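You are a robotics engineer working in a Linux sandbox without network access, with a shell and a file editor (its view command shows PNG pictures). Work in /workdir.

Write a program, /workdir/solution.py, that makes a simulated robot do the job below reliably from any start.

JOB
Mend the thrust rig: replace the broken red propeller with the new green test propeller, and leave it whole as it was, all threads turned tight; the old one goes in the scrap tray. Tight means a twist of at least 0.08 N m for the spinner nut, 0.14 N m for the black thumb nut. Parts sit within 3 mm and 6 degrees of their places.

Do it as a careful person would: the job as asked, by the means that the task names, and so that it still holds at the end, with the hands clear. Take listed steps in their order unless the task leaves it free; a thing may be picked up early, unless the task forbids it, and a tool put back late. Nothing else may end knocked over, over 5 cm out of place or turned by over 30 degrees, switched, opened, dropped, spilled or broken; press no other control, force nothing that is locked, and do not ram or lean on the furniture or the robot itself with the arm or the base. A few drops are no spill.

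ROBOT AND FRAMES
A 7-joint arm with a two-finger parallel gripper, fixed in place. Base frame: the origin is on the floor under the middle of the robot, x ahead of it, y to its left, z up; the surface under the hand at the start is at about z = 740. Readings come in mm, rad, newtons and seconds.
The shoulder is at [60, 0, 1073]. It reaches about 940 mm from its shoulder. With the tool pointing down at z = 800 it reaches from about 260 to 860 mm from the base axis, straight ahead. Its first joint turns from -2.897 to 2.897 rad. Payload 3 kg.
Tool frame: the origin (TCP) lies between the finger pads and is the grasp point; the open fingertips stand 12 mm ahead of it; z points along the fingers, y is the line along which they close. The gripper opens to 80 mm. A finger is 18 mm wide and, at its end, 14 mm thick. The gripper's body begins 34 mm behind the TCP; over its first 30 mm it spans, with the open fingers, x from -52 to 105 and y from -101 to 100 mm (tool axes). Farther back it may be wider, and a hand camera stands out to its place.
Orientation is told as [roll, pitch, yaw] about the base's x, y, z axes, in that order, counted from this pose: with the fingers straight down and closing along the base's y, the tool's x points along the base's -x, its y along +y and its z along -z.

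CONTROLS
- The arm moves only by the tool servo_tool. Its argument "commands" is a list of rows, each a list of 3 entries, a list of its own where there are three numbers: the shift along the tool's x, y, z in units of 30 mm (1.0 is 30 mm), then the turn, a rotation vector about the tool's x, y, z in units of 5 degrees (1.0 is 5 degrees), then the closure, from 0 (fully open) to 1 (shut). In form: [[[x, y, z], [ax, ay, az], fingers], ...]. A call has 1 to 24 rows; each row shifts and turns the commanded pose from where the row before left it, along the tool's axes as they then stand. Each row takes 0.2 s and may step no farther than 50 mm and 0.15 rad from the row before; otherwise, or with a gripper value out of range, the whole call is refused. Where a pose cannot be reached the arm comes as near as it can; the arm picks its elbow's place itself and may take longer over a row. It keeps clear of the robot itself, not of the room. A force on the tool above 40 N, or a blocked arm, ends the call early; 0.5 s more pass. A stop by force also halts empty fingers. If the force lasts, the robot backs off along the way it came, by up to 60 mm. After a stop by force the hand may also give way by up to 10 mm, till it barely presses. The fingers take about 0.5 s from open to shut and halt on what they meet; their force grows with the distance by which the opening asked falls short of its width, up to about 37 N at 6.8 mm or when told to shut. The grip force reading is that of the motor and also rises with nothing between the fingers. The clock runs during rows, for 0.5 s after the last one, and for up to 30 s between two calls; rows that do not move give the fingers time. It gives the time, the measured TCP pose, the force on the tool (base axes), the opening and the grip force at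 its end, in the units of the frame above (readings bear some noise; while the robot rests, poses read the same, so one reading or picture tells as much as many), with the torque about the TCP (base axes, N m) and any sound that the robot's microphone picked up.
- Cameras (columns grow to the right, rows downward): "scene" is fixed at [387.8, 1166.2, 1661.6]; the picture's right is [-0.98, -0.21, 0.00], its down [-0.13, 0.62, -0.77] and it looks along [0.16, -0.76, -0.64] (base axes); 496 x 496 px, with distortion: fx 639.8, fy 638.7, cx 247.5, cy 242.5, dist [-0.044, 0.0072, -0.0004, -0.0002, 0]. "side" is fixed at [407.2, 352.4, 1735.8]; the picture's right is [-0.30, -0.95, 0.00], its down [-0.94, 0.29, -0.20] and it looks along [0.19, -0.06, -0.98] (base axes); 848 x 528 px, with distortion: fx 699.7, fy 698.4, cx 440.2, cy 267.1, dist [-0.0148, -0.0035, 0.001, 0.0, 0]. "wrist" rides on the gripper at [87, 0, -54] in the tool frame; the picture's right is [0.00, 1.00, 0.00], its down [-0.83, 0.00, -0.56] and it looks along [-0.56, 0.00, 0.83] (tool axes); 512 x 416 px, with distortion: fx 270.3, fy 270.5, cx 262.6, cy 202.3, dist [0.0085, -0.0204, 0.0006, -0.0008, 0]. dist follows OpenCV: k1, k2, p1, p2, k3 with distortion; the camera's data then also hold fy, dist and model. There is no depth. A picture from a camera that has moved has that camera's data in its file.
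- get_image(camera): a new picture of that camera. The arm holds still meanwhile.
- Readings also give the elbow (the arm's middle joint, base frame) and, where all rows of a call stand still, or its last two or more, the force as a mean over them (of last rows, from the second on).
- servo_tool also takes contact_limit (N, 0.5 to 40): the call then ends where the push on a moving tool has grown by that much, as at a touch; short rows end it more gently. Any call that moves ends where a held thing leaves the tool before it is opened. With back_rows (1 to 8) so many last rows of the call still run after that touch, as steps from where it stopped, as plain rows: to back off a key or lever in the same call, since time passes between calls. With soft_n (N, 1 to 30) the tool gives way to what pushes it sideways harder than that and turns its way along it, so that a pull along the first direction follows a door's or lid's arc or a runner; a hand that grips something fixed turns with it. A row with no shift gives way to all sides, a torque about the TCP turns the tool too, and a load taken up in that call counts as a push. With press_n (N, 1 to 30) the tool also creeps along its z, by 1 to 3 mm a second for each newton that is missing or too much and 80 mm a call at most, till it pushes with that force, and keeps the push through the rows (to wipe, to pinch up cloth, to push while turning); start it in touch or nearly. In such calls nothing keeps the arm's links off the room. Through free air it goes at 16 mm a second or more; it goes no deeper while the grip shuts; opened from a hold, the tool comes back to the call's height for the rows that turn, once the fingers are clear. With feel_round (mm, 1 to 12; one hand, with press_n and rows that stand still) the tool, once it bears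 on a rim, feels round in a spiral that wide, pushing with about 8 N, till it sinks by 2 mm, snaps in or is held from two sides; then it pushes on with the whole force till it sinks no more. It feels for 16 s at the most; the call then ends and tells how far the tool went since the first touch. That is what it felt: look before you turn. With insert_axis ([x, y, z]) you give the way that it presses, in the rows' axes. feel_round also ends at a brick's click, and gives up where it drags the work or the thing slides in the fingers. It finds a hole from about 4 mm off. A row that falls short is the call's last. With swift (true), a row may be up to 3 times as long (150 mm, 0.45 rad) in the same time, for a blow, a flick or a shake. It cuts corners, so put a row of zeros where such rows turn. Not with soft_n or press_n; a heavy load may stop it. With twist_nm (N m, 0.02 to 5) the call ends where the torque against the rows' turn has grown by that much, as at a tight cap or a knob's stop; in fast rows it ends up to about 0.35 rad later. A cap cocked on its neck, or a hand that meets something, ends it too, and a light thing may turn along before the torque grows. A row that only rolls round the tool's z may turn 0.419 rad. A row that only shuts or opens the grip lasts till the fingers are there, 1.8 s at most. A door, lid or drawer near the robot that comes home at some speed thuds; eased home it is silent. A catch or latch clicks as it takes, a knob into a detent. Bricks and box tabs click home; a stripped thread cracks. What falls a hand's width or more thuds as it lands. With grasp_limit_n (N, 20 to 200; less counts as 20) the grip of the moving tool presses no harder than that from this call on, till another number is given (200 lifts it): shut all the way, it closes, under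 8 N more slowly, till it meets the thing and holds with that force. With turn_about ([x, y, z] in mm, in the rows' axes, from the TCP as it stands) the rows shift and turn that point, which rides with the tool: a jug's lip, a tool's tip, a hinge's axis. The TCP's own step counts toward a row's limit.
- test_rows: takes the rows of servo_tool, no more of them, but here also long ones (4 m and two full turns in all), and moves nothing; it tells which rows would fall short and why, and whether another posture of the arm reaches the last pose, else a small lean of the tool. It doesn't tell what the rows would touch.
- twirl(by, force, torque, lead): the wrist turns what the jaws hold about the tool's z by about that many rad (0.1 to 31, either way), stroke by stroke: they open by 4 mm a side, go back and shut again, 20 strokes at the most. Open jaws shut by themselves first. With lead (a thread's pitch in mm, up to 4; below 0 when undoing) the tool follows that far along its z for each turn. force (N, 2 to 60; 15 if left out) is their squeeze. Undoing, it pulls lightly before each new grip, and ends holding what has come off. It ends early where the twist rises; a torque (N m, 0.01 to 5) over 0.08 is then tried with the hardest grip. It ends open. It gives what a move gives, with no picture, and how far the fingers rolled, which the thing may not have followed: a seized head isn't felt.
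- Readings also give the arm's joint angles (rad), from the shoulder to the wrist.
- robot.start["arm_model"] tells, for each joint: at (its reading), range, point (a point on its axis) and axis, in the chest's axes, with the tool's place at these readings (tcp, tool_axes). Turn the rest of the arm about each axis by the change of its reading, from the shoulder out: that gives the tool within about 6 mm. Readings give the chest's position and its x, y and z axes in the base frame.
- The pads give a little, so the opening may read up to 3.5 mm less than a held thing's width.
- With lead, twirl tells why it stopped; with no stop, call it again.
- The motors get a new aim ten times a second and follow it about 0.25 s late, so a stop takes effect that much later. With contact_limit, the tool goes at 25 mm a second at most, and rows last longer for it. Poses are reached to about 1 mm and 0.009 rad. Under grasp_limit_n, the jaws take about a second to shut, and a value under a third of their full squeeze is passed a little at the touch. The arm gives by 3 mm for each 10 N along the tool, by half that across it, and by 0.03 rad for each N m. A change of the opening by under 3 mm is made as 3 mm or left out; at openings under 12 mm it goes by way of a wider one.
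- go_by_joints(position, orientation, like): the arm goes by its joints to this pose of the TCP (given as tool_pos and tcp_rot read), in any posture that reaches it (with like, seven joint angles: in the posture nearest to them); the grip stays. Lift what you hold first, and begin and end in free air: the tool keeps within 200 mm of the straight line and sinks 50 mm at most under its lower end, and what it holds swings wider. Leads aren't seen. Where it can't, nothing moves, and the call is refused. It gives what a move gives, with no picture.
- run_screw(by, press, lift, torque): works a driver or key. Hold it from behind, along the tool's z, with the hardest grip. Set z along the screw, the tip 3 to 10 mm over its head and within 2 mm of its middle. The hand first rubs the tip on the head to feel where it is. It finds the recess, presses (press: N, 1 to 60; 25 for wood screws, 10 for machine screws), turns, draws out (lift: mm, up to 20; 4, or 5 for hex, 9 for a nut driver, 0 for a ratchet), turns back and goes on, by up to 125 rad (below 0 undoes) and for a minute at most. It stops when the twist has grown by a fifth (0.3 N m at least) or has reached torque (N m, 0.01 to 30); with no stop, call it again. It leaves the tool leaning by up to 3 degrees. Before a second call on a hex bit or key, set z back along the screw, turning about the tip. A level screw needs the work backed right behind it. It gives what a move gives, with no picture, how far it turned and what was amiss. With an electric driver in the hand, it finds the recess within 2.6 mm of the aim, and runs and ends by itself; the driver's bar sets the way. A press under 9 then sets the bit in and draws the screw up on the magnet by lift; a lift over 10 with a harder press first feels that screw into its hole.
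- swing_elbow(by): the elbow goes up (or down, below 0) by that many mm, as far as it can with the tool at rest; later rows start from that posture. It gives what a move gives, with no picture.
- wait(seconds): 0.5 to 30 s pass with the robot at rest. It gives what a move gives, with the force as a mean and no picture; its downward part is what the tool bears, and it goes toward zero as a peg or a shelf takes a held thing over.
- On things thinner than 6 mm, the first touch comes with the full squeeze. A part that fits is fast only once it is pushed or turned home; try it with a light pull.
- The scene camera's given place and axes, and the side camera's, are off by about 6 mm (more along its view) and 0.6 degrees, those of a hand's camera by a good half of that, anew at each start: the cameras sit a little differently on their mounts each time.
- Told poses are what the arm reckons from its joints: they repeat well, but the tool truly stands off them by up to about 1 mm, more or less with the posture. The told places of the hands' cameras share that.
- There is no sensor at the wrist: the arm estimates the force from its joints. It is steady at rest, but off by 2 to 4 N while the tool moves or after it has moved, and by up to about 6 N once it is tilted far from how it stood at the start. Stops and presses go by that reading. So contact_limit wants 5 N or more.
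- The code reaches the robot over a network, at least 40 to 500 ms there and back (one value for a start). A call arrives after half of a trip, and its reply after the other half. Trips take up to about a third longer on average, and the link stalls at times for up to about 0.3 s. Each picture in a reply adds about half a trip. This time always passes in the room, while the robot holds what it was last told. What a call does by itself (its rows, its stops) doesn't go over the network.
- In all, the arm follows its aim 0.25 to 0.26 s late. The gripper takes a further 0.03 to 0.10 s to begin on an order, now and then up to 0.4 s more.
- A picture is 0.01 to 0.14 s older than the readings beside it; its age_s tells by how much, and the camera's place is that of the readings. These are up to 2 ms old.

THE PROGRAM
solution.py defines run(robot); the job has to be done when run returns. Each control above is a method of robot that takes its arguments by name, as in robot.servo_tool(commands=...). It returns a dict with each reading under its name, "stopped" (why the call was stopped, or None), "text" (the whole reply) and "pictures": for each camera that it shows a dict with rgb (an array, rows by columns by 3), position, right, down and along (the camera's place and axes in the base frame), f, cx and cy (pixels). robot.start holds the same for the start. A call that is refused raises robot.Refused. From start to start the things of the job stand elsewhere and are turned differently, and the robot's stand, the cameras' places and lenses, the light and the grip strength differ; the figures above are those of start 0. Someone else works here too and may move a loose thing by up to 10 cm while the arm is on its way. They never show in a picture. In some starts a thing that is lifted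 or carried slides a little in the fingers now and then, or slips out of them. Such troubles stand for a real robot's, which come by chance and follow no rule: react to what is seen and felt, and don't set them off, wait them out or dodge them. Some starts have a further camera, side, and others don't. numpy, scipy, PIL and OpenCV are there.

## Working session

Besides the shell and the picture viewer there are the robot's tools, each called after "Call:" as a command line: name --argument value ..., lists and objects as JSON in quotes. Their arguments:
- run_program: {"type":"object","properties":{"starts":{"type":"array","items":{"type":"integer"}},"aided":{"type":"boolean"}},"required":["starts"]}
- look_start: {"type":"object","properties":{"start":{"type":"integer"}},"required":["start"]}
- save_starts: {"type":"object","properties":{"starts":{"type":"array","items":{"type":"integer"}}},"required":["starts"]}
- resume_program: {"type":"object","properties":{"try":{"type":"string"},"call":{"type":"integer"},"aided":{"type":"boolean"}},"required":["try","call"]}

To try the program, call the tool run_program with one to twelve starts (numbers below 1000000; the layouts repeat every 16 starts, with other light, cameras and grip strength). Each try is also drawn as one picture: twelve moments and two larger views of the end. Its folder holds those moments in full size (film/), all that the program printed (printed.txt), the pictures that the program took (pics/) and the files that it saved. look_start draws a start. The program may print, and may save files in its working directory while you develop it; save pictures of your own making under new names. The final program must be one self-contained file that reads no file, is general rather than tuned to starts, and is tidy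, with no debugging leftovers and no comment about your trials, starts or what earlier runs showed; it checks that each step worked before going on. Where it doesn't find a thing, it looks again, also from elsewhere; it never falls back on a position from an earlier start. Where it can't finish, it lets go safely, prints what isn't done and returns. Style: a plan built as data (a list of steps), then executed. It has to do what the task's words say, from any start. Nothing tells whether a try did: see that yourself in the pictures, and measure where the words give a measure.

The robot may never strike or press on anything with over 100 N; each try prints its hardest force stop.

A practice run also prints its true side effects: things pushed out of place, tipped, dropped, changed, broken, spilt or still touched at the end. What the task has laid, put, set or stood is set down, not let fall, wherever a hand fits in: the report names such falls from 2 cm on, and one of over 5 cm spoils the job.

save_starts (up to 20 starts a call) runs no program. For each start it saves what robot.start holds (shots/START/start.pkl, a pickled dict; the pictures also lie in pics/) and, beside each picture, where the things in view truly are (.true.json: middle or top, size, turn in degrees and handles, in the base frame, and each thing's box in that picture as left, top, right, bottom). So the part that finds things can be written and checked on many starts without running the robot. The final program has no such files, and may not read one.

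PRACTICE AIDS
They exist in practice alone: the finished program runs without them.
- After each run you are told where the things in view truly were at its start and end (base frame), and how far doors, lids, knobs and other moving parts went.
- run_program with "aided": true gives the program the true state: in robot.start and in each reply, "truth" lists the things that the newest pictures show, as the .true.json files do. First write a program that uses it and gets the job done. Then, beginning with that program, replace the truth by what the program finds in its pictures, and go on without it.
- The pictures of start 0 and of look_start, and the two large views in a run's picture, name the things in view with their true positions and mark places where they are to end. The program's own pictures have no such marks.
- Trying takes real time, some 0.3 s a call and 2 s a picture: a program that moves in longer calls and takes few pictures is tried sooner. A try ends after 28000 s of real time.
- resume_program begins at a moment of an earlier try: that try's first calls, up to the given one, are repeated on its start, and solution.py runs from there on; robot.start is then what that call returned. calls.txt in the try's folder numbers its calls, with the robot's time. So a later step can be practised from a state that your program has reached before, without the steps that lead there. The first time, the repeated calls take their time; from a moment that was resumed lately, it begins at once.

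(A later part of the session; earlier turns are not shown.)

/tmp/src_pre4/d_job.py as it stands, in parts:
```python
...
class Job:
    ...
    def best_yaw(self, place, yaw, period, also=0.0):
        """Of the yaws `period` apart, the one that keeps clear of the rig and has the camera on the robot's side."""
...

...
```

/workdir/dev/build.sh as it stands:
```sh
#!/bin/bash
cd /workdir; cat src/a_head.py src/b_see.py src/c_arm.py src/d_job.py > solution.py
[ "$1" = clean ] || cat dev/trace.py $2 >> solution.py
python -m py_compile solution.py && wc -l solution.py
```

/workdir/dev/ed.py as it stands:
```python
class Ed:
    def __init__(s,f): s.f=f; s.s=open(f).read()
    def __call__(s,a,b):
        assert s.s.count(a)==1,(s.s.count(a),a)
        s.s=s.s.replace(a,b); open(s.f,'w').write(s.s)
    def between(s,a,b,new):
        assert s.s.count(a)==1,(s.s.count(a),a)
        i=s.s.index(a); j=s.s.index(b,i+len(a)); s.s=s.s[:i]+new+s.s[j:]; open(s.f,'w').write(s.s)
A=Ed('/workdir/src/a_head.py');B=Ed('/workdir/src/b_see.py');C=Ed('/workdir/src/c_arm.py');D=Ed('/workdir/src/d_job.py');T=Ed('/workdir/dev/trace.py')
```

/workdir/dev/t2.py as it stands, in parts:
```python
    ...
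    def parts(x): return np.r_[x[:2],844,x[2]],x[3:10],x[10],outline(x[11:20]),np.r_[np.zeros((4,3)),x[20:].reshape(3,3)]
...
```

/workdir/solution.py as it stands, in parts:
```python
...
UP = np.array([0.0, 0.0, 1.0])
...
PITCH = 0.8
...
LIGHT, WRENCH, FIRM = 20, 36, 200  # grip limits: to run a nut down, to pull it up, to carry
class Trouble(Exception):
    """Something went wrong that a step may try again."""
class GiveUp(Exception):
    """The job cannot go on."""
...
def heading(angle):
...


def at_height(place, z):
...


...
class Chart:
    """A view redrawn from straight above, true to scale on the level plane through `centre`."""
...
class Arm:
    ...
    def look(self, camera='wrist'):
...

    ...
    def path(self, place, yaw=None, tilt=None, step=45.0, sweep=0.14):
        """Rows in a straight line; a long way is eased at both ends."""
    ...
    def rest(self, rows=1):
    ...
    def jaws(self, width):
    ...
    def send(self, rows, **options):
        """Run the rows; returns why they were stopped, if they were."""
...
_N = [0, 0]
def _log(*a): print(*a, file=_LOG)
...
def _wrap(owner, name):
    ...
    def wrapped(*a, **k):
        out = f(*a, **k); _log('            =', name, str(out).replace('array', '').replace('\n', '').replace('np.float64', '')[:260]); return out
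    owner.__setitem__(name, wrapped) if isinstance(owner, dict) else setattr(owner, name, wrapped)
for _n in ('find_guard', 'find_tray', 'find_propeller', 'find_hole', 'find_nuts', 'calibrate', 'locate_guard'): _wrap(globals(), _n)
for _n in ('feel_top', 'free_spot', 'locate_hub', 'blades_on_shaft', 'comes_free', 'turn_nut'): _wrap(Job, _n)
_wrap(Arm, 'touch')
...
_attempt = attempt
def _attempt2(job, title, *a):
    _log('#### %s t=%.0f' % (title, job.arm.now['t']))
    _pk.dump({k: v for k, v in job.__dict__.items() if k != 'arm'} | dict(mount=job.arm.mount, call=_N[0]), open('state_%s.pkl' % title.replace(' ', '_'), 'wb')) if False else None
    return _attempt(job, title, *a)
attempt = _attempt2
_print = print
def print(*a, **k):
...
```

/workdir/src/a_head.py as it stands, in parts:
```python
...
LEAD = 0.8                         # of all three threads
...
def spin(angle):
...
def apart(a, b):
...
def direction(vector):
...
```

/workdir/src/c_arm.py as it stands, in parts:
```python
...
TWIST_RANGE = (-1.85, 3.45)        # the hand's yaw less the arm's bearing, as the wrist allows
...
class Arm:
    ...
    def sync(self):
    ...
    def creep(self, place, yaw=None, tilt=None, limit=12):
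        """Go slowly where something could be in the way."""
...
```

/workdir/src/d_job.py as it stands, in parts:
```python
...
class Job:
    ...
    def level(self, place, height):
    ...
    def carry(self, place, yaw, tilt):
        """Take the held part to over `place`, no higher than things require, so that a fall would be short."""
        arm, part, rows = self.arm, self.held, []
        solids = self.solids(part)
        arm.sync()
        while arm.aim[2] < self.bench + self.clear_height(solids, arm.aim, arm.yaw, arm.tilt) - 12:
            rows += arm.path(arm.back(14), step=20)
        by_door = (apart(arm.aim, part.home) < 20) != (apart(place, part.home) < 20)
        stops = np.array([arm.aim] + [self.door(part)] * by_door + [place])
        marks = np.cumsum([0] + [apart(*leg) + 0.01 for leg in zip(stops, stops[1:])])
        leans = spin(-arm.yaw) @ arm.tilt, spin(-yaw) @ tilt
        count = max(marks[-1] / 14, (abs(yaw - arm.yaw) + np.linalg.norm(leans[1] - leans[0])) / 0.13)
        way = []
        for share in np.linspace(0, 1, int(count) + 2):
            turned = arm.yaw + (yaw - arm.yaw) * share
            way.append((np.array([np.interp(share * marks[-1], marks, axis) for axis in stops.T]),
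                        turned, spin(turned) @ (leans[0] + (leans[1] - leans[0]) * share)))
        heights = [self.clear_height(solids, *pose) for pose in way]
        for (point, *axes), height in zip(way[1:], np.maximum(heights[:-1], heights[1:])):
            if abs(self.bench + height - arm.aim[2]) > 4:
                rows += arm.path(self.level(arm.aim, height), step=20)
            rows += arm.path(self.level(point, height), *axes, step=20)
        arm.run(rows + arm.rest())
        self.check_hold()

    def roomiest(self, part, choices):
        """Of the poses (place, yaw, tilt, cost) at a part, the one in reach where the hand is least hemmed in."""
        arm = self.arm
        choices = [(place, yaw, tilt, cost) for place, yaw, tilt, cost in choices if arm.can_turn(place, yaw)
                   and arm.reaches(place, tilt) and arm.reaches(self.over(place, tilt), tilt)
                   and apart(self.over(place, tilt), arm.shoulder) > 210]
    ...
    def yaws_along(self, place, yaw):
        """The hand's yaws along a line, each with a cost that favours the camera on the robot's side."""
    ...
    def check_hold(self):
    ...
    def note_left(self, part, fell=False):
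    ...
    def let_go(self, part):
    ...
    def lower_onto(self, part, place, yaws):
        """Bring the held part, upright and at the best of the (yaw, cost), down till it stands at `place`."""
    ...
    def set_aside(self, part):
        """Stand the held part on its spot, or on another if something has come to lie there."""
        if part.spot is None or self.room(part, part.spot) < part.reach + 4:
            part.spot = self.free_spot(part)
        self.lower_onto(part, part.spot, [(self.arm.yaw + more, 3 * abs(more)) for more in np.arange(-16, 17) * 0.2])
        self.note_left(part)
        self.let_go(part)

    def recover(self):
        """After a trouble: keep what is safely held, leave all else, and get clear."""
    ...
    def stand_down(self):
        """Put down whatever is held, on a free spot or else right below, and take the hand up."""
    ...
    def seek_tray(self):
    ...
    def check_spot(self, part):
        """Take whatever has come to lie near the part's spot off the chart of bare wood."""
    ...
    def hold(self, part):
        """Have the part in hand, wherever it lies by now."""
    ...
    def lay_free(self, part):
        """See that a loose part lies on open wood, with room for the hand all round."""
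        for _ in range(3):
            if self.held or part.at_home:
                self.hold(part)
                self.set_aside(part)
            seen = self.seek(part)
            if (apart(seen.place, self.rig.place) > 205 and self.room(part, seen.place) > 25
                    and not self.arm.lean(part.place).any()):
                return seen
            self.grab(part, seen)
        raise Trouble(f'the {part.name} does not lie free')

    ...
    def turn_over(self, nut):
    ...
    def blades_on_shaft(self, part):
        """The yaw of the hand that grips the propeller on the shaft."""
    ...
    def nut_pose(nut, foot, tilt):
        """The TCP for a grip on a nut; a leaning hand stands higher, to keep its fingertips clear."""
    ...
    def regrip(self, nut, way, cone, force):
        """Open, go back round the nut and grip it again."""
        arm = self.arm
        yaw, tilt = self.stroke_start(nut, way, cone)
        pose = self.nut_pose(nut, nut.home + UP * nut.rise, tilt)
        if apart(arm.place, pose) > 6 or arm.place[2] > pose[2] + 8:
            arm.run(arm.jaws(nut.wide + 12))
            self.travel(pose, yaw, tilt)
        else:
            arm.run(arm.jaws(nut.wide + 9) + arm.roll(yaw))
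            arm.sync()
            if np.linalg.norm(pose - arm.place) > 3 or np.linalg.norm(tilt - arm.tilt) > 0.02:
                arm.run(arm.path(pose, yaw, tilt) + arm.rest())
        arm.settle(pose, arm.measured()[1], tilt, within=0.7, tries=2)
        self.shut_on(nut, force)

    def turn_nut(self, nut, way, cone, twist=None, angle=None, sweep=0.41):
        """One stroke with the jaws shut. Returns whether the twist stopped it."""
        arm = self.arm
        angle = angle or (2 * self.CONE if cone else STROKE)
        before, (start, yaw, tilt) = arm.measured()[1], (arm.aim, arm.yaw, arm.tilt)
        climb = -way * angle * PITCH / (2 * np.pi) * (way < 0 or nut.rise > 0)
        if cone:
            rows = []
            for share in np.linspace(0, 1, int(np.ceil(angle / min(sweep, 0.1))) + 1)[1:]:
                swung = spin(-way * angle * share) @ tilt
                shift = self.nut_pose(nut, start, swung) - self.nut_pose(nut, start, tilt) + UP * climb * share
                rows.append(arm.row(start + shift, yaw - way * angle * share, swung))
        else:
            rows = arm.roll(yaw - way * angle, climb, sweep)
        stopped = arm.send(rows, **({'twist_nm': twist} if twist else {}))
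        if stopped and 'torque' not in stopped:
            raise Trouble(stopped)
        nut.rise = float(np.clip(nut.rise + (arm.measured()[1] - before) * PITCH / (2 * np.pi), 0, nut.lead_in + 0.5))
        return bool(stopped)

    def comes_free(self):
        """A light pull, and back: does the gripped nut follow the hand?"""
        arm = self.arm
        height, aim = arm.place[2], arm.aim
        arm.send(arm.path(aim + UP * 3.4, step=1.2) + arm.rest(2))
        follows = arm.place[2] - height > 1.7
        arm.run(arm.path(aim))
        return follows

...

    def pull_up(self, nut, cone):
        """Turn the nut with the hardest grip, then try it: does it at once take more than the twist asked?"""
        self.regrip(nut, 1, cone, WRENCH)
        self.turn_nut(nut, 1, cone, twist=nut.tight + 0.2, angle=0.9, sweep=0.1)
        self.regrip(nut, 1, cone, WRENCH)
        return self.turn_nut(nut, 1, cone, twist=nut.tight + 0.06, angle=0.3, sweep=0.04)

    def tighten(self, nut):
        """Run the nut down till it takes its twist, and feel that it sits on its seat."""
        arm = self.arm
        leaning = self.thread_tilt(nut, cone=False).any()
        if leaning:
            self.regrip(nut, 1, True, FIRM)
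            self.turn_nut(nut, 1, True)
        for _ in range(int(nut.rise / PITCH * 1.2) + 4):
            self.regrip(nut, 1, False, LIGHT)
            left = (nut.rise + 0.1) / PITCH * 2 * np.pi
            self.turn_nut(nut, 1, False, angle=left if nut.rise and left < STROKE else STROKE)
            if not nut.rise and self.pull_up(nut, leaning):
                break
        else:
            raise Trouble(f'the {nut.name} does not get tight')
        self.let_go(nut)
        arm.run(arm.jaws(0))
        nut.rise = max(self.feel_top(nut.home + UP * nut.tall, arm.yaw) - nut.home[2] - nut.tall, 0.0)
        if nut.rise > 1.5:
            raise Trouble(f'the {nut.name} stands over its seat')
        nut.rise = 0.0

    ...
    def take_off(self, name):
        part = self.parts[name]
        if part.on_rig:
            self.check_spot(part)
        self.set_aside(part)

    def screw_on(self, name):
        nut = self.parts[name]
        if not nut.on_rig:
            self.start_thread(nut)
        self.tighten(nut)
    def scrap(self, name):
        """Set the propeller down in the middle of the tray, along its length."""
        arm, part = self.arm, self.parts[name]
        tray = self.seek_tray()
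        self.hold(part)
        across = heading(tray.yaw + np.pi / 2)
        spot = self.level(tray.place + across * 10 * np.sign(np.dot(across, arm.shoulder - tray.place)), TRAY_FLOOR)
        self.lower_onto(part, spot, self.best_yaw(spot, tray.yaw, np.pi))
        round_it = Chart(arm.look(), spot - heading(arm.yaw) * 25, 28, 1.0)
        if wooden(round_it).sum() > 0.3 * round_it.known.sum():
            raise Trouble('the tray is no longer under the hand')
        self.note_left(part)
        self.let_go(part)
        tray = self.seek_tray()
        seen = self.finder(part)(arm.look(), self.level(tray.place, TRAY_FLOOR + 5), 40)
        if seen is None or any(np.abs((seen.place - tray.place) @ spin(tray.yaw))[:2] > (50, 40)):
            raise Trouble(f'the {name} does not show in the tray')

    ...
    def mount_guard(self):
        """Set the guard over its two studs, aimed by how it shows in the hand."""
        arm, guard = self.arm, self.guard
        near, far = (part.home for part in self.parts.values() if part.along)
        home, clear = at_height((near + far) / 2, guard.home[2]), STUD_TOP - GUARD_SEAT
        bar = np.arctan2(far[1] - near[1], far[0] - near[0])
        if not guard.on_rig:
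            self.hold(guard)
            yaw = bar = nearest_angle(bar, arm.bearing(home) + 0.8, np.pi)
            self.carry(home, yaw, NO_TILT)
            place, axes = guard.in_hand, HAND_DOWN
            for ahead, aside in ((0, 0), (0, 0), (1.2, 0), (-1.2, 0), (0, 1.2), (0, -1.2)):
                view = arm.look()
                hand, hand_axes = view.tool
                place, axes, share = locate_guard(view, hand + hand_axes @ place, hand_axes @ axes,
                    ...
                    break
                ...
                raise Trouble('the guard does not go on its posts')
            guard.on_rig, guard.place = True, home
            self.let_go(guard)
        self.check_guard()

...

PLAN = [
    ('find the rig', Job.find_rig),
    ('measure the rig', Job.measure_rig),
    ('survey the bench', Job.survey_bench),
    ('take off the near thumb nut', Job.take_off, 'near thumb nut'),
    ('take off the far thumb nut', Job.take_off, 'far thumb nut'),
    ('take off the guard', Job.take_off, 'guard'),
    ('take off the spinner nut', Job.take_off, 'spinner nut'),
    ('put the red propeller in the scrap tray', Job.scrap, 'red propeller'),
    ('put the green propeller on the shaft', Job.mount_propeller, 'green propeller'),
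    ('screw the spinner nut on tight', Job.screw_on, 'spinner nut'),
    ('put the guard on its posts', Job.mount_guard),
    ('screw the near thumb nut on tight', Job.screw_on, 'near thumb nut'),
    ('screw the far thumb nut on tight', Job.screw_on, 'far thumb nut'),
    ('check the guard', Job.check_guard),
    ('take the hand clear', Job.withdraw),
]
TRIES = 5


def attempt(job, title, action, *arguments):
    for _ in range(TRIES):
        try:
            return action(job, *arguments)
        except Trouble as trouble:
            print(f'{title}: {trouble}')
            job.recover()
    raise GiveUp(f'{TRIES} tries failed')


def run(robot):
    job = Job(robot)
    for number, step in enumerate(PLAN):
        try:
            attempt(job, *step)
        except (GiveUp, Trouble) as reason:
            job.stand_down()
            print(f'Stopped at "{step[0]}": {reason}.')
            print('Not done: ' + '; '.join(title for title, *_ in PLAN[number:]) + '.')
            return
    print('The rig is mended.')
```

```bash
cd /workdir; cat > /tmp/e6.py <<'EOF'
exec(open('dev/ed.py').read())
D.s=D.s.replace('* PITCH /','* LEAD /').replace('/ PITCH *','/ LEAD *'); open(D.f,'w').write(D.s)
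D("pose = self.nut_pose(nut, nut.home + UP * nut.rise, tilt)","pose = self.nut_pose(nut, nut.home + UP * max(nut.rise, 1.0), tilt)")
D("arm.send(arm.path(aim + UP * 3.4, step=1.2) + arm.rest(2))","arm.send(arm.path(at_height(aim, max(aim[2], height) + 3.4), step=1.2) + arm.rest(2))")
D('''            self.check_hold()
            if height is not None and height < pose[2] + 2.5:
                nut.rise''','''            self.check_hold()
            if nut.fell and nut.along and (height is None or height < pose[2] - 2):
                self.set_aside(nut)
                self.turn_over(nut)
                raise Trouble(f'the {nut.name} sank too far onto its stud, and has been turned over')
            if height is not None and height < pose[2] + 2.5:
                nut.rise''')
D.between("    def pull_up(self, nut, cone):","    def tighten(",'''    def pull_up(self, nut, cone):
        """Turn the nut with a hard grip, then try it twice: does it at once take more than the twist asked?"""
        self.regrip(nut, 1, cone, WRENCH)
        self.turn_nut(nut, 1, cone, twist=nut.tight + 0.2, angle=0.9, sweep=0.1)
        for _ in range(2):
            self.regrip(nut, 1, cone, WRENCH)
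            if not self.turn_nut(nut, 1, cone, twist=nut.tight + 0.06, angle=0.3, sweep=0.04):
                return False
        return True

''')
D('''        self.let_go(nut)
        arm.run(arm.jaws(0))
        nut.rise = max(''','''        if self.comes_free():
            nut.on_rig = False
            raise Trouble(f'the {nut.name} is not on its thread')
        self.let_go(nut)
        nut.rise = max(''')
D('''            self.check_spot(part)
        self.set_aside(part)
''','''            self.check_spot(part)
        self.hold(part)
        self.set_aside(part)

    def note_blades(self, name):
        self.blade_yaw = self.blades_on_shaft(self.parts[name])
''')
D('''        self.hold(part)
        across = heading(tray.yaw + np.pi / 2)
''','''        self.hold(part)
        if np.linalg.norm(part.lean) > 0.2:
            self.set_aside(part)
            self.hold(part)
        across = heading(tray.yaw + np.pi / 2)
''')
D("self.lower_onto(part, spot, self.best_yaw(spot, tray.yaw, np.pi))","self.lower_onto(part, spot, self.yaws_along(spot, tray.yaw))")
D("round_it = Chart(arm.look(), spot - heading(arm.yaw) * 25, 28, 1.0)","round_it = Chart(arm.look(), at_height(arm.place, spot[2]) - heading(arm.yaw) * 20, 22, 1.0)")
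D("        self.note_left(part)\n        self.let_go(part)\n        tray = self.seek_tray()","        self.note_left(part)\n        self.let_go(part)\n        tray = self.seek_tray()")
D("        bar = np.arctan2(far[1] - near[1], far[0] - near[0])\n","        bar = direction(far - near)\n")
D("            guard.on_rig, guard.place = True, home\n","            guard.on_rig, guard.place, guard.yaw = True, home, bar\n")
D.between("PLAN = [","    print('The rig is mended.')",'''PLAN = [
    ('find the rig', Job.find_rig),
    ('measure the rig', Job.measure_rig),
    ('survey the bench', Job.survey_bench),
    ('look over the whole rig', Job.note_scene),
    ('take off the near thumb nut', Job.take_off, 'near thumb nut'),
    ('take off the far thumb nut', Job.take_off, 'far thumb nut'),
    ('take off the guard', Job.take_off, 'guard'),
    ('note how the blades stand', Job.note_blades, 'red propeller'),
    ('look over the open rig', Job.note_scene),
    ('take off the spinner nut', Job.take_off, 'spinner nut'),
    ('put the red propeller in the scrap tray', Job.scrap, 'red propeller'),
    ('put the green propeller on the shaft', Job.mount_propeller, 'green propeller'),
    ('look over the rig with its new propeller', Job.note_scene),
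    ('screw the spinner nut on tight', Job.screw_on, 'spinner nut'),
    ('put the guard on its posts', Job.mount_guard),
    ('look over the rig with its guard', Job.note_scene),
    ('screw the near thumb nut on tight', Job.screw_on, 'near thumb nut'),
    ('screw the far thumb nut on tight', Job.screw_on, 'far thumb nut'),
    ('check the guard', Job.check_guard),
    ('take the hand clear', Job.withdraw),
]
TRIES = 8


def attempt(job, title, action, *arguments):
    for _ in range(TRIES):
        try:
            return action(job, *arguments)
        except Trouble as trouble:
            print(f'{title}: {trouble}')
            job.recover()
    raise GiveUp(f'{TRIES} tries failed')


def run(robot):
    job = Job(robot)
    for number, step in enumerate(PLAN):
        try:
            attempt(job, *step)
        except Exception as reason:
            job.stand_down()
            print(f'Stopped at "{step[0]}": {reason!r}.')
            print('Not done: ' + '; '.join(title for title, *_ in PLAN[number:]) + '.')
            return
''')
T("'find_nuts', 'calibrate'","'find_nuts', 'find_changes', 'find_leaning_guard', 'calibrate'")
T("'comes_free', 'turn_nut')","'comes_free', 'turn_nut', 'roomiest', 'tip_over')")
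T('''    _pk.dump({k: v for k, v in job.__dict__.items() if k != 'arm'} | dict(mount=job.arm.mount, call=_N[0]), open('state_%s.pkl' % title.replace(' ', '_'), 'wb')) if False else None
    return _attempt(job, title, *a)
''','''    try: return _attempt(job, title, *a)
    except (Trouble, GiveUp): raise
    except Exception:
        _log(_tb.format_exc()); _print(_tb.format_exc()[-600:]); raise
''')
T('''        out = f(*a, **k); _log(''','''        out = f(*a, **k)
        if _sys._getframe(1).f_code.co_name not in ('find_leaning_guard', '<listcomp>'): _log(''')
T(".replace('np.float64', '')[:260]); return out",".replace('np.float64', '').replace(', tilt=None', '').replace(', eye=None', '')[:260])\n        return out")
EOF
python /tmp/e6.py; dev/build.sh; python -m pyflakes solution.py 2>/dev/null | head; python --version; sed -n '/def start_thread/,/def pull_up/p' src/d_job.py
```

```text
1772 solution.py
Python 3.13.15
    def start_thread(self, nut):
        """Set the nut on its thread and turn it till a pull no longer lifts it."""
        arm = self.arm
        cone = self.thread_tilt(nut, cone=False).any()
        self.centre_nut(nut)
        yaw, tilt = self.stroke_start(nut, 1, True)
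        pose = nut.home + UP * nut.lead_in - orientation(yaw, tilt) @ nut.in_hand
        self.carry(pose, yaw, tilt)
        for ahead, aside in ((0, 0), (0, 0), (1.3, 0), (-1.3, 0), (0, 1.3), (0, -1.3)):
            arm.close_in(pose + UP * 8 + spin(yaw) @ [ahead, aside, 0], yaw, tilt)
            height = arm.touch(pose[2] - 4)
            self.check_hold()
            if nut.fell and nut.along and (height is None or height < pose[2] - 2):
                self.set_aside(nut)
                self.turn_over(nut)
                raise Trouble(f'the {nut.name} sank too far onto its stud, and has been turned over')
            if height is not None and height < pose[2] + 2.5:
                nut.rise = nut.lead_in
                self.turn_nut(nut, 1, cone, angle=None if cone else self.CONE - TWIST_RANGE[0])
                if not self.comes_free():
                    self.check_hold()
                    self.held, nut.on_rig, nut.place = None, True, nut.home
                    return
            arm.creep(at_height(arm.aim, pose[2] + 14))
            self.check_hold()
        raise Trouble(f'the {nut.name} did not take the thread')

    def pull_up(self, nut, cone):
```

```bash
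cd /workdir; cat > /tmp/e7.py <<'EOF'
exec(open('dev/ed.py').read())
D.between("            if nut.fell and nut.along and (height is None","        raise Trouble(f'the {nut.name} did not take the thread')",'''            upside_down = nut.fell and nut.along and (height is None or height < pose[2] - 2)
            if height is not None and height < pose[2] + 2.5 and not upside_down:
                nut.rise = nut.lead_in
                self.turn_nut(nut, 1, cone, angle=None if cone else self.CONE - TWIST_RANGE[0])
                if not self.comes_free():
                    self.check_hold()
                    self.held, nut.on_rig, nut.place = None, True, nut.home
                    return
            arm.creep(at_height(arm.aim, pose[2] + 14))
            self.check_hold()
            if upside_down:
                self.set_aside(nut)
                self.turn_over(nut)
                raise Trouble(f'the {nut.name} sank too far onto its stud, and has been turned over')
''')
EOF
python /tmp/e7.py
cat > dev/x6.py <<'EOF'

# experiment: deliberate drops during carries, with the normal recovery
N_DROPS, SHARE = 3, 0.45
_carry = Job.carry; _S = {}
def _dropping(self, place, yaw, tilt):
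    arm, part = self.arm, self.held
    if not _S:
        pic = arm.robot.start['pictures']['scene']
        _S['rng'] = rng = np.random.default_rng(int(abs(np.sum(pic['position']) * 1000 + pic['f'] * 77)) % 1000003 + 1)
        keys = [(n, i) for n in self.parts for i in (0, 1) if (n, i) not in (('red propeller', 1), ('green propeller', 0))]
        _S['plan'] = [keys[i] for i in rng.permutation(len(keys))[:N_DROPS]]; _log('DROPPLAN', _S['plan'])
    inward, outward = apart(place, part.home) < 20, apart(arm.aim, part.home) < 20
    key = (part.name, int(inward))
    if inward == outward or key not in _S['plan']: return _carry(self, place, yaw, tilt)
    _S['plan'].remove(key); share = _S['rng'].uniform(0.02, SHARE); real = arm.run
    def cut(rows, **k):
        arm.run = real
        way = np.cumsum([np.hypot(*r[0][:2]) for r in rows]); n = int(np.searchsorted(way, way[-1] * (1 - share if inward else share)))
        rows = rows[:n] + [[r[0], r[1], 1 - (arm.opening + 4) / 80] for r in rows[n:n + 2]]
        arm.send(rows); arm.sync(); arm.send(arm.jaws(0) + arm.rest(2))
        _log('DROPAT', part.name, 'in' if inward else 'out', (spin(-self.away) @ (arm.place - self.level(self.rig.place, 0))).round())
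    arm.run = cut
    return _carry(self, place, yaw, tilt)
Job.carry = _dropping
EOF
dev/build.sh dev dev/x6.py
```

```text
1797 solution.py
```

Call:
run_program --starts '[0,1,2,3,4,5,7,9,12,14,21,22]' --aided true

```text
start 0: the program ran to its end; ended at 1052 s after 581 calls; force stops 0; side effects: none; picture: runs/023_start0/film.png
truly, at the start (base frame, mm): green test propeller middle [540.0, 96.0, 762.0], turned -78.0 degrees; propeller guard middle [625.0, 412.0, 850.0], turned -90.0 degrees; spinner nut middle [625.0, 412.0, 826.0], turned -90.0 degrees; black thumb nut middle [625.0, 330.0, 850.0], turned -90.0 degrees; black thumb nut middle [625.0, 494.0, 850.0], turned -90.0 degrees; broken red propeller middle [634.0, 418.0, 811.0], turned -145.0 degrees; scrap tray top [686.0, 221.0, 744.0], turned 92.0 degrees; propeller peg middle [540.0, 96.0, 753.0], turned -78.0 degrees
truly, at the end (base frame, mm): 
take off the far thumb nut: the far thumb nut slipped from the fingers
take off the guard: the guard slipped from the fingers
screw the spinner nut on tight: the hand does not get to its place
screw the spinner nut on tight: the hand does not get to its place
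screw the spinner nut on tight: the hand does not get to its place
screw the spinner nut on tight: the hand does not get to its place
screw the spinner nut on tight: the spinner nut is not where it was seen
screw the spinner nut on tight: the hand does not get to its place
screw the spinner nut on tight: the hand does not get to its place
screw the spinner nut on tight: the hand does not get to its place
Stopped at "screw the spinner nut on tight": GiveUp('8 tries failed').
Not done: screw the spinner nut on tight; put the guard on its posts; look over the rig with its guard; screw the near thumb nut on tight; screw the far thumb nut on tight; check the guard; take the hand clear.

start 1: the program ran to its end; ended at 1989 s after 952 calls; force stops 0; side effects: none; picture: runs/023_start1/film.png
truly, at the start (base frame, mm): green test propeller middle [681.0, 66.0, 762.0], turned -111.0 degrees; propeller guard middle [675.0, 412.0, 850.0], turned -90.0 degrees; spinner nut middle [675.0, 412.0, 826.0], turned -90.0 degrees; black thumb nut middle [675.0, 330.0, 850.0], turned -90.0 degrees; black thumb nut middle [675.0, 494.0, 850.0], turned -90.0 degrees; broken red propeller middle [684.0, 418.0, 811.0], turned -145.0 degrees; scrap tray top [579.0, 241.0, 744.0], turned -177.0 degrees
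truly, at the end (base frame, mm): green test propeller middle [676.0, 412.0, 811.0], turned -144.0 degrees; propeller guard middle [675.0, 412.0, 850.0], turned -90.0 degrees; spinner nut middle [675.0, 412.0, 826.0], turned -113.0 degrees; black thumb nut middle [675.0, 330.0, 850.0], turned 176.0 degrees; black thumb nut middle [429.0, 271.0, 746.0], turned -81.0 degrees; broken red propeller middle [584.0, 231.0, 748.0], turned 180.0 degrees; scrap tray top [579.0, 241.0, 744.0], turned -177.0 degrees; scrap tray middle [579.0, 241.0, 755.0], turned -177.0 degrees; propeller peg middle [681.0, 66.0, 753.0], turned -111.0 degrees; timer battery middle [600.0, 640.0, 751.0], turned -82.0 degrees
put the red propeller in the scrap tray: the red propeller slipped from the fingers
put the red propeller in the scrap tray: the red propeller is out of reach
put the red propeller in the scrap tray: the red propeller is out of reach
put the red propeller in the scrap tray: the red propeller is out of reach
put the red propeller in the scrap tray: the red propeller is out of reach
screw the near thumb nut on tight: the near thumb nut slipped from the fingers
screw the far thumb nut on tight: the far thumb nut slipped from the fingers
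screw the far thumb nut on tight: the hand does not get to its place
screw the far thumb nut on tight: the hand does not get to its place
screw the far thumb nut on tight: the hand does not get to its place
screw the far thumb nut on tight: the hand does not get to its place
screw the far thumb nut on tight: the hand does not get to its place
screw the far thumb nut on tight: the hand does not get to its place
screw the far thumb nut on tight: the hand does not get to its place
Stopped at "screw the far thumb nut on tight": GiveUp('8 tries failed').
Not done: screw the far thumb nut on tight; check the guard; take the hand clear.

start 2: the program ran to its end; ended at 631 s after 319 calls; force stops 0; side effects: ts broken was dropped, not set down; picture: runs/023_start2/film.png
truly, at the start (base frame, mm): green test propeller middle [630.0, 231.0, 762.0], turned -81.0 degrees; propeller guard middle [725.0, 412.0, 850.0], turned -90.0 degrees; spinner nut middle [725.0, 412.0, 826.0], turned -90.0 degrees; black thumb nut middle [725.0, 330.0, 850.0], turned -90.0 degrees; black thumb nut middle [725.0, 494.0, 850.0], turned -90.0 degrees; broken red propeller middle [734.0, 418.0, 811.0], turned -145.0 degrees; scrap tray top [790.0, 90.0, 744.0], turned -90.0 degrees
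truly, at the end (base frame, mm): green test propeller middle [630.0, 231.0, 762.0], turned -81.0 degrees; propeller guard middle [526.0, 411.0, 751.0], turned -90.0 degrees; spinner nut middle [656.0, 94.0, 750.0], turned 161.0 degrees; black thumb nut middle [513.0, 571.0, 746.0], turned -177.0 degrees; black thumb nut middle [501.0, 256.0, 746.0], turned -52.0 degrees; broken red propeller middle [662.0, 463.0, 752.0], turned -80.0 degrees; scrap tray top [790.0, 90.0, 744.0], turned -90.0 degrees; propeller peg middle [630.0, 231.0, 753.0], turned -81.0 degrees; timer battery middle [650.0, 640.0, 751.0], turned -82.0 degrees; timer cover middle [798.0, 642.0, 758.0], turned 0.0 degrees; thrust rig leaflet middle [991.0, 320.0, 873.0], turned -83.0 degrees; scrap tray middle [790.0, 90.0, 755.0], turned -90.0 degrees
put the red propeller in the scrap tray: the red propeller slipped from the fingers
put the red propeller in the scrap tray: the red propeller is out of reach
put the red propeller in the scrap tray: the red propeller is out of reach
put the red propeller in the scrap tray: the red propeller is out of reach
put the red propeller in the scrap tray: the red propeller is out of reach
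put the red propeller in the scrap tray: the red propeller is out of reach
put the red propeller in the scrap tray: the red propeller is out of reach
put the red propeller in the scrap tray: the red propeller is out of reach
Stopped at "put the red propeller in the scrap tray": GiveUp('8 tries failed').
Not done: put the red propeller in the scrap tray; put the green propeller on the shaft; look over the rig with its new propeller; screw the spinner nut on tight; put the guard on its posts; look over the rig with its guard; screw the near thumb nut on tight; screw the far thumb nut on tight; check the guard; take the hand clear.

start 3: the program ran to its end; ended at 1826 s after 932 calls; force stops 0; side effects: none; picture: runs/023_start3/film.png
truly, at the start (base frame, mm): green test propeller middle [508.0, 259.0, 762.0], turned -116.0 degrees; propeller guard middle [675.0, 462.0, 850.0], turned -90.0 degrees; spinner nut middle [675.0, 462.0, 826.0], turned -90.0 degrees; black thumb nut middle [675.0, 380.0, 850.0], turned -90.0 degrees; black thumb nut middle [675.0, 544.0, 850.0], turned -90.0 degrees; broken red propeller middle [684.0, 468.0, 811.0], turned -145.0 degrees; scrap tray top [740.0, 140.0, 744.0], turned -90.0 degrees; propeller peg middle [508.0, 259.0, 753.0], turned -116.0 degrees
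truly, at the end (base frame, mm): green test propeller middle [675.0, 462.0, 811.0], turned 36.0 degrees; propeller guard middle [675.0, 462.0, 850.0], turned -90.0 degrees; spinner nut middle [675.0, 462.0, 826.0], turned 173.0 degrees; black thumb nut middle [675.0, 380.0, 850.0], turned -131.0 degrees; black thumb nut middle [675.0, 544.0, 850.0], turned -75.0 degrees; broken red propeller middle [731.0, 152.0, 748.0], turned -88.0 degrees; scrap tray top [740.0, 140.0, 744.0], turned -90.0 degrees; propeller peg middle [508.0, 259.0, 753.0], turned -116.0 degrees; scrap tray middle [740.0, 140.0, 755.0], turned -90.0 degrees
take off the spinner nut: the spinner nut slipped from the fingers
take off the spinner nut: the jaws did not get the spinner nut
put the green propeller on the shaft: the green propeller slipped from the fingers
put the green propeller on the shaft: the jaws did not get the green propeller
put the green propeller on the shaft: the jaws did not get the green propeller
put the green propeller on the shaft: the jaws did not get the green propeller
screw the spinner nut on tight: the spinner nut is not where it was seen
screw the spinner nut on tight: the spinner nut is not where it was seen
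screw the far thumb nut on tight: the far thumb nut slipped from the fingers
The rig is mended.

start 4: the program ran to its end; ended at 1499 s after 726 calls; force stops 0; side effects: none; picture: runs/023_start4/film.png
truly, at the start (base frame, mm): green test propeller middle [528.0, 253.0, 762.0], turned -72.0 degrees; propeller guard middle [675.0, 462.0, 850.0], turned -90.0 degrees; spinner nut middle [675.0, 462.0, 826.0], turned -90.0 degrees; black thumb nut middle [675.0, 380.0, 850.0], turned -90.0 degrees; black thumb nut middle [675.0, 544.0, 850.0], turned -90.0 degrees; broken red propeller middle [684.0, 468.0, 811.0], turned -145.0 degrees; scrap tray top [740.0, 140.0, 744.0], turned -90.0 degrees; propeller peg middle [528.0, 253.0, 753.0], turned -72.0 degrees
truly, at the end (base frame, mm): green test propeller middle [676.0, 462.0, 811.0], turned -105.0 degrees; propeller guard middle [674.0, 463.0, 850.0], turned -90.0 degrees; spinner nut middle [675.0, 462.0, 826.0], turned 174.0 degrees; black thumb nut middle [675.0, 380.0, 850.0], turned -74.0 degrees; black thumb nut middle [675.0, 544.0, 850.0], turned -78.0 degrees; broken red propeller middle [730.0, 152.0, 748.0], turned -93.0 degrees; scrap tray top [740.0, 140.0, 744.0], turned -90.0 degrees; propeller peg middle [527.0, 253.0, 753.0], turned -72.0 degrees; scrap tray middle [740.0, 140.0, 755.0], turned -90.0 degrees
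take off the near thumb nut: the near thumb nut slipped from the fingers
put the guard on its posts: the guard slipped from the fingers
put the guard on its posts: the guard does not show clearly
screw the near thumb nut on tight: the near thumb nut slipped from the fingers
screw the far thumb nut on tight: the jaws did not get the far thumb nut
The rig is mended.

start 5: the program ran to its end; ended at 796 s after 388 calls; force stops 0; side effects: none; picture: runs/023_start5/film.png
truly, at the start (base frame, mm): green test propeller middle [651.0, 120.0, 762.0], turned -92.0 degrees; propeller guard middle [725.0, 412.0, 850.0], turned -90.0 degrees; spinner nut middle [725.0, 412.0, 826.0], turned -90.0 degrees; black thumb nut middle [725.0, 330.0, 850.0], turned -90.0 degrees; black thumb nut middle [725.0, 494.0, 850.0], turned -90.0 degrees; broken red propeller middle [734.0, 418.0, 811.0], turned -145.0 degrees; scrap tray top [790.0, 90.0, 744.0], turned -90.0 degrees; propeller peg middle [651.0, 120.0, 753.0], turned -92.0 degrees
truly, at the end (base frame, mm): green test propeller middle [651.0, 120.0, 762.0], turned -92.0 degrees; propeller guard middle [725.0, 412.0, 850.0], turned -90.0 degrees; spinner nut middle [725.0, 412.0, 826.0], turned -90.0 degrees; black thumb nut middle [577.0, 256.0, 746.0], turned 178.0 degrees; black thumb nut middle [653.0, 722.0, 750.0], turned -123.0 degrees; broken red propeller middle [734.0, 418.0, 811.0], turned -145.0 degrees; scrap tray top [790.0, 90.0, 744.0], turned -90.0 degrees
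take off the near thumb nut: the near thumb nut slipped from the fingers
take off the near thumb nut: the jaws did not get the near thumb nut
take off the far thumb nut: the far thumb nut slipped from the fingers
take off the far thumb nut: the far thumb nut is not to be seen
take off the far thumb nut: the far thumb nut is not to be seen
take off the far thumb nut: the far thumb nut is not to be seen
take off the far thumb nut: the far thumb nut is not to be seen
take off the far thumb nut: the far thumb nut is not to be seen
take off the far thumb nut: the far thumb nut is not to be seen
take off the far thumb nut: the far thumb nut is not to be seen
Stopped at "take off the far thumb nut": GiveUp('8 tries failed').
Not done: take off the far thumb nut; take off the guard; note how the blades stand; look over the open rig; take off the spinner nut; put the red propeller in the scrap tray; put the green propeller on the shaft; look over the rig with its new propeller; screw the spinner nut on tight; put the guard on its posts; look over the rig with its guard; screw the near thumb nut on tight; screw the far thumb nut on tight; check the guard; take the hand clear.

start 7: the program ran to its end; ended at 890 s after 455 calls; force stops 0; side effects: none; picture: runs/023_start7/film.png
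truly, at the start (base frame, mm): green test propeller middle [595.0, 191.0, 762.0], turned -122.0 degrees; propeller guard middle [675.0, 462.0, 850.0], turned -90.0 degrees; spinner nut middle [675.0, 462.0, 826.0], turned -90.0 degrees; black thumb nut middle [675.0, 380.0, 850.0], turned -90.0 degrees; black thumb nut middle [675.0, 544.0, 850.0], turned -90.0 degrees; broken red propeller middle [684.0, 468.0, 811.0], turned -145.0 degrees; scrap tray top [729.0, 216.0, 744.0], turned -102.0 degrees
truly, at the end (base frame, mm): green test propeller middle [595.0, 191.0, 762.0], turned -122.0 degrees; propeller guard middle [475.0, 461.0, 751.0], turned -89.0 degrees; spinner nut middle [654.0, 450.0, 758.0], turned 180.0 degrees; black thumb nut middle [528.0, 306.0, 746.0], turned 65.0 degrees; black thumb nut middle [446.0, 617.0, 746.0], turned -158.0 degrees; broken red propeller middle [684.0, 468.0, 811.0], turned -145.0 degrees; scrap tray top [729.0, 216.0, 744.0], turned -102.0 degrees; timer battery middle [600.0, 690.0, 751.0], turned -82.0 degrees; timer cover middle [748.0, 692.0, 758.0], turned 0.0 degrees; propeller peg middle [595.0, 191.0, 753.0], turned -122.0 degrees; scrap tray middle [729.0, 216.0, 755.0], turned -102.0 degrees; thrust rig leaflet middle [960.0, 309.0, 873.0], turned -94.0 degrees
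take off the near thumb nut: the near thumb nut slipped from the fingers
take off the near thumb nut: the jaws did not get the near thumb nut
take off the near thumb nut: the jaws did not get the near thumb nut
take off the near thumb nut: the jaws did not get the near thumb nut
take off the near thumb nut: the jaws did not get the near thumb nut
take off the near thumb nut: stopped in row 22: the force on the tool changed by as much as was asked; the commanded pose now lies on the row's line, as far along as the tool got
take off the spinner nut: the spinner nut slipped from the fingers
take off the spinner nut: the jaws did not get the spinner nut
take off the spinner nut: the jaws did not get the spinner nut
take off the spinner nut: the jaws did not get the spinner nut
take off the spinner nut: stopped in row 12: the force on the tool changed by as much as was asked; the commanded pose now lies on the row's line, as far along as the tool got
take off the spinner nut: stopped in row 3: the force on the tool changed by as much as was asked; the commanded pose now lies on the row's line, as far along as the tool got
take off the spinner nut: the jaws did not get the spinner nut
take off the spinner nut: the jaws did not get the spinner nut
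Stopped at "take off the spinner nut": GiveUp('8 tries failed').
Not done: take off the spinner nut; put the red propeller in the scrap tray; put the green propeller on the shaft; look over the rig with its new propeller; screw the spinner nut on tight; put the guard on its posts; look over the rig with its guard; screw the near thumb nut on tight; screw the far thumb nut on tight; check the guard; take the hand clear.

start 9: the program ran to its end; ended at 1606 s after 848 calls; force stops 2, the hardest at 52 N; side effects: none; picture: runs/023_start9/film.png
truly, at the start (base frame, mm): green test propeller middle [499.0, 103.0, 762.0], turned -96.0 degrees; propeller guard middle [625.0, 362.0, 850.0], turned -90.0 degrees; spinner nut middle [625.0, 362.0, 826.0], turned -90.0 degrees; black thumb nut middle [625.0, 280.0, 850.0], turned -90.0 degrees; black thumb nut middle [625.0, 444.0, 850.0], turned -90.0 degrees; broken red propeller middle [634.0, 368.0, 811.0], turned -145.0 degrees; scrap tray top [690.0, 40.0, 744.0], turned -90.0 degrees; propeller peg middle [499.0, 103.0, 753.0], turned -96.0 degrees
truly, at the end (base frame, mm): green test propeller middle [625.0, 362.0, 811.0], turned -120.0 degrees; propeller guard middle [661.0, 354.0, 850.0], turned -117.0 degrees; spinner nut middle [625.0, 362.0, 826.0], turned -102.0 degrees; black thumb nut middle [625.0, 280.0, 850.0], turned -47.0 degrees; black thumb nut middle [625.0, 444.0, 850.0], turned -155.0 degrees; broken red propeller middle [681.0, 31.0, 748.0], turned 88.0 degrees; scrap tray top [690.0, 40.0, 744.0], turned -90.0 degrees; timer cover middle [698.0, 592.0, 758.0], turned 0.0 degrees; timer battery middle [550.0, 590.0, 751.0], turned -82.0 degrees; thrust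 rig leaflet middle [907.0, 288.0, 873.0], turned -95.0 degrees; propeller peg middle [499.0, 103.0, 753.0], turned -96.0 degrees; scrap tray middle [690.0, 40.0, 755.0], turned -90.0 degrees
take off the near thumb nut: the near thumb nut slipped from the fingers
take off the guard: the guard slipped from the fingers
put the guard on its posts: the guard slipped from the fingers
screw the near thumb nut on tight: stopped in row 17: the force on the tool changed by as much as was asked; the commanded pose now lies on the row's line, as far along as the tool got
screw the near thumb nut on tight: stopped in row 24: the force on the tool changed by as much as was asked; the commanded pose now lies on the row's line, as far along as the tool got
screw the near thumb nut on tight: stopped in row 5: the force on the tool passed its limit at 52 N (the readings are from after the stop); the commanded pose is now the measured one
screw the near thumb nut on tight: stopped in row 4: the force on the tool passed its limit at 49 N (the readings are from after the stop); the commanded pose is now the measured one
check the guard: the guard does not sit on its posts
check the guard: the guard does not sit on its posts
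check the guard: the guard does not sit on its posts
check the guard: the guard does not sit on its posts
check the guard: the guard does not sit on its posts
check the guard: the guard does not sit on its posts
check the guard: the guard does not sit on its posts
check the guard: the guard does not sit on its posts
Stopped at "check the guard": GiveUp('8 tries failed').
Not done: check the guard; take the hand clear.

start 12: the program ran to its end; ended at 874 s after 459 calls; force stops 0; side effects: none; picture: runs/023_start12/film.png
truly, at the start (base frame, mm): green test propeller middle [573.0, 35.0, 762.0], turned -60.0 degrees; propeller guard middle [675.0, 362.0, 850.0], turned -90.0 degrees; spinner nut middle [675.0, 362.0, 826.0], turned -90.0 degrees; black thumb nut middle [675.0, 280.0, 850.0], turned -90.0 degrees; black thumb nut middle [675.0, 444.0, 850.0], turned -90.0 degrees; broken red propeller middle [684.0, 368.0, 811.0], turned -145.0 degrees; scrap tray top [740.0, 40.0, 744.0], turned -90.0 degrees
truly, at the end (base frame, mm): green test propeller middle [401.0, 149.0, 747.0], turned 4.0 degrees; propeller guard middle [476.0, 363.0, 751.0], turned -90.0 degrees; spinner nut middle [532.0, 205.0, 747.0], turned 36.0 degrees; black thumb nut middle [527.0, 518.0, 746.0], turned 179.0 degrees; black thumb nut middle [608.0, 157.0, 746.0], turned 180.0 degrees; broken red propeller middle [730.0, 53.0, 748.0], turned -88.0 degrees; scrap tray top [740.0, 40.0, 744.0], turned -90.0 degrees; propeller peg middle [573.0, 35.0, 753.0], turned -60.0 degrees; scrap tray middle [740.0, 40.0, 755.0], turned -90.0 degrees
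take off the spinner nut: the spinner nut slipped from the fingers
put the green propeller on the shaft: the green propeller slipped from the fingers
put the green propeller on the shaft: the jaws did not get the green propeller
put the green propeller on the shaft: the hub of the green propeller does not show
put the green propeller on the shaft: the hub of the green propeller does not show
put the green propeller on the shaft: the hub of the green propeller does not show
put the green propeller on the shaft: the hub of the green propeller does not show
put the green propeller on the shaft: the hub of the green propeller does not show
put the green propeller on the shaft: the hub of the green propeller does not show
Stopped at "put the green propeller on the shaft": GiveUp('8 tries failed').
Not done: put the green propeller on the shaft; look over the rig with its new propeller; screw the spinner nut on tight; put the guard on its posts; look over the rig with its guard; screw the near thumb nut on tight; screw the far thumb nut on tight; check the guard; take the hand clear.

start 14: the program ran to its end; ended at 1506 s after 733 calls; force stops 0; side effects: none; picture: runs/023_start14/film.png
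truly, at the start (base frame, mm): green test propeller middle [627.0, 192.0, 762.0], turned -84.0 degrees; propeller guard middle [725.0, 412.0, 850.0], turned -90.0 degrees; spinner nut middle [725.0, 412.0, 826.0], turned -90.0 degrees; black thumb nut middle [725.0, 330.0, 850.0], turned -90.0 degrees; black thumb nut middle [725.0, 494.0, 850.0], turned -90.0 degrees; broken red propeller middle [734.0, 418.0, 811.0], turned -145.0 degrees; scrap tray top [782.0, 176.0, 744.0], turned 98.0 degrees; propeller peg middle [627.0, 192.0, 753.0], turned -84.0 degrees
truly, at the end (base frame, mm): green test propeller middle [726.0, 412.0, 811.0], turned -86.0 degrees; propeller guard middle [676.0, 416.0, 792.0], turned -82.0 degrees; spinner nut middle [725.0, 412.0, 826.0], turned -121.0 degrees; black thumb nut middle [513.0, 252.0, 746.0], turned -180.0 degrees; black thumb nut middle [514.0, 572.0, 746.0], turned -148.0 degrees; broken red propeller middle [775.0, 163.0, 748.0], turned 100.0 degrees; scrap tray top [782.0, 176.0, 744.0], turned 98.0 degrees
take off the far thumb nut: the far thumb nut slipped from the fingers
take off the far thumb nut: the jaws did not get the far thumb nut
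take off the spinner nut: stopped in row 14: the held thing left the tool; the commanded pose is now the measured one
put the green propeller on the shaft: the green propeller slipped from the fingers
put the green propeller on the shaft: the jaws did not get the green propeller
put the guard on its posts: the guard slipped from the fingers
put the guard on its posts: the guard does not show clearly
put the guard on its posts: the guard is not to be seen
put the guard on its posts: the guard is not to be seen
put the guard on its posts: the guard is not to be seen
put the guard on its posts: the guard is not to be seen
put the guard on its posts: the guard is not to be seen
put the guard on its posts: the guard is not to be seen
Stopped at "put the guard on its posts": GiveUp('8 tries failed').
Not done: put the guard on its posts; look over the rig with its guard; screw the near thumb nut on tight; screw the far thumb nut on tight; check the guard; take the hand clear.

start 21: the program ran to its end; ended at 598 s after 258 calls; force stops 0; side effects: none; picture: runs/023_start21/film.png
truly, at the start (base frame, mm): green test propeller middle [651.0, 120.0, 762.0], turned -92.0 degrees; propeller guard middle [725.0, 412.0, 850.0], turned -90.0 degrees; spinner nut middle [725.0, 412.0, 826.0], turned -90.0 degrees; black thumb nut middle [725.0, 330.0, 850.0], turned -90.0 degrees; black thumb nut middle [725.0, 494.0, 850.0], turned -90.0 degrees; broken red propeller middle [734.0, 418.0, 811.0], turned -145.0 degrees; scrap tray top [790.0, 90.0, 744.0], turned -90.0 degrees
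truly, at the end (base frame, mm): green test propeller middle [651.0, 120.0, 762.0], turned -92.0 degrees; propeller guard middle [726.0, 412.0, 850.0], turned -90.0 degrees; spinner nut middle [725.0, 412.0, 826.0], turned -90.0 degrees; black thumb nut middle [578.0, 256.0, 746.0], turned -177.0 degrees; black thumb nut middle [722.0, 526.0, 746.0], turned -130.0 degrees; broken red propeller middle [734.0, 418.0, 811.0], turned -145.0 degrees; scrap tray top [790.0, 90.0, 744.0], turned -90.0 degrees; scrap tray middle [790.0, 90.0, 755.0], turned -90.0 degrees; propeller peg middle [651.0, 120.0, 753.0], turned -92.0 degrees; thrust rig leaflet middle [993.0, 225.0, 873.0], turned -81.0 degrees
take off the far thumb nut: the far thumb nut slipped from the fingers
take off the far thumb nut: the jaws did not get the far thumb nut
take off the far thumb nut: the jaws did not get the far thumb nut
take off the far thumb nut: stopped in row 3: the force on the tool changed by as much as was asked; the commanded pose now lies on the row's line, as far along as the tool got
take off the far thumb nut: stopped in row 6: the force on the tool changed by as much as was asked; the commanded pose now lies on the row's line, as far along as the tool got
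take off the far thumb nut: stopped in row 3: the force on the tool changed by as much as was asked; the commanded pose now lies on the row's line, as far along as the tool got
take off the far thumb nut: the jaws did not get the far thumb nut
take off the far thumb nut: the jaws did not get the far thumb nut
Stopped at "take off the far thumb nut": GiveUp('8 tries failed').
Not done: take off the far thumb nut; take off the guard; note how the blades stand; look over the open rig; take off the spinner nut; put the red propeller in the scrap tray; put the green propeller on the shaft; look over the rig with its new propeller; screw the spinner nut on tight; put the guard on its posts; look over the rig with its guard; screw the near thumb nut on tight; screw the far thumb nut on tight; check the guard; take the hand clear.

start 22: the program ran to its end; ended at 1247 s after 599 calls; force stops 0; side effects: none; picture: runs/023_start22/film.png
truly, at the start (base frame, mm): green test propeller middle [660.0, 73.0, 762.0], turned -91.0 degrees; propeller guard middle [725.0, 412.0, 850.0], turned -90.0 degrees; spinner nut middle [725.0, 412.0, 826.0], turned -90.0 degrees; black thumb nut middle [725.0, 330.0, 850.0], turned -90.0 degrees; black thumb nut middle [725.0, 494.0, 850.0], turned -90.0 degrees; broken red propeller middle [734.0, 418.0, 811.0], turned -145.0 degrees; scrap tray top [790.0, 90.0, 744.0], turned -90.0 degrees
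truly, at the end (base frame, mm): green test propeller middle [725.0, 412.0, 811.0], turned -121.0 degrees; propeller guard middle [526.0, 412.0, 751.0], turned -50.0 degrees; spinner nut middle [725.0, 412.0, 826.0], turned -134.0 degrees; black thumb nut middle [657.0, 208.0, 746.0], turned 147.0 degrees; black thumb nut middle [577.0, 257.0, 746.0], turned -93.0 degrees; broken red propeller middle [781.0, 101.0, 748.0], turned -93.0 degrees; timer battery middle [650.0, 640.0, 751.0], turned -82.0 degrees; timer cover middle [798.0, 642.0, 758.0], turned 0.0 degrees; scrap tray middle [790.0, 90.0, 755.0], turned -90.0 degrees
take off the near thumb nut: the near thumb nut slipped from the fingers
take off the guard: the guard slipped from the fingers
take off the guard: stopped in row 7: the held thing left the tool; the commanded pose is now the measured one
take off the spinner nut: the spinner nut slipped from the fingers
put the guard on its posts: the guard does not show clearly
put the guard on its posts: the guard does not show clearly
put the guard on its posts: the guard does not show clearly
put the guard on its posts: the guard does not show clearly
put the guard on its posts: the guard does not show clearly
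put the guard on its posts: the guard does not show clearly
put the guard on its posts: the guard does not show clearly
put the guard on its posts: the guard does not show clearly
Stopped at "put the guard on its posts": GiveUp('8 tries failed').
Not done: put the guard on its posts; look over the rig with its guard; screw the near thumb nut on tight; screw the far thumb nut on tight; check the guard; take the hand clear.
```

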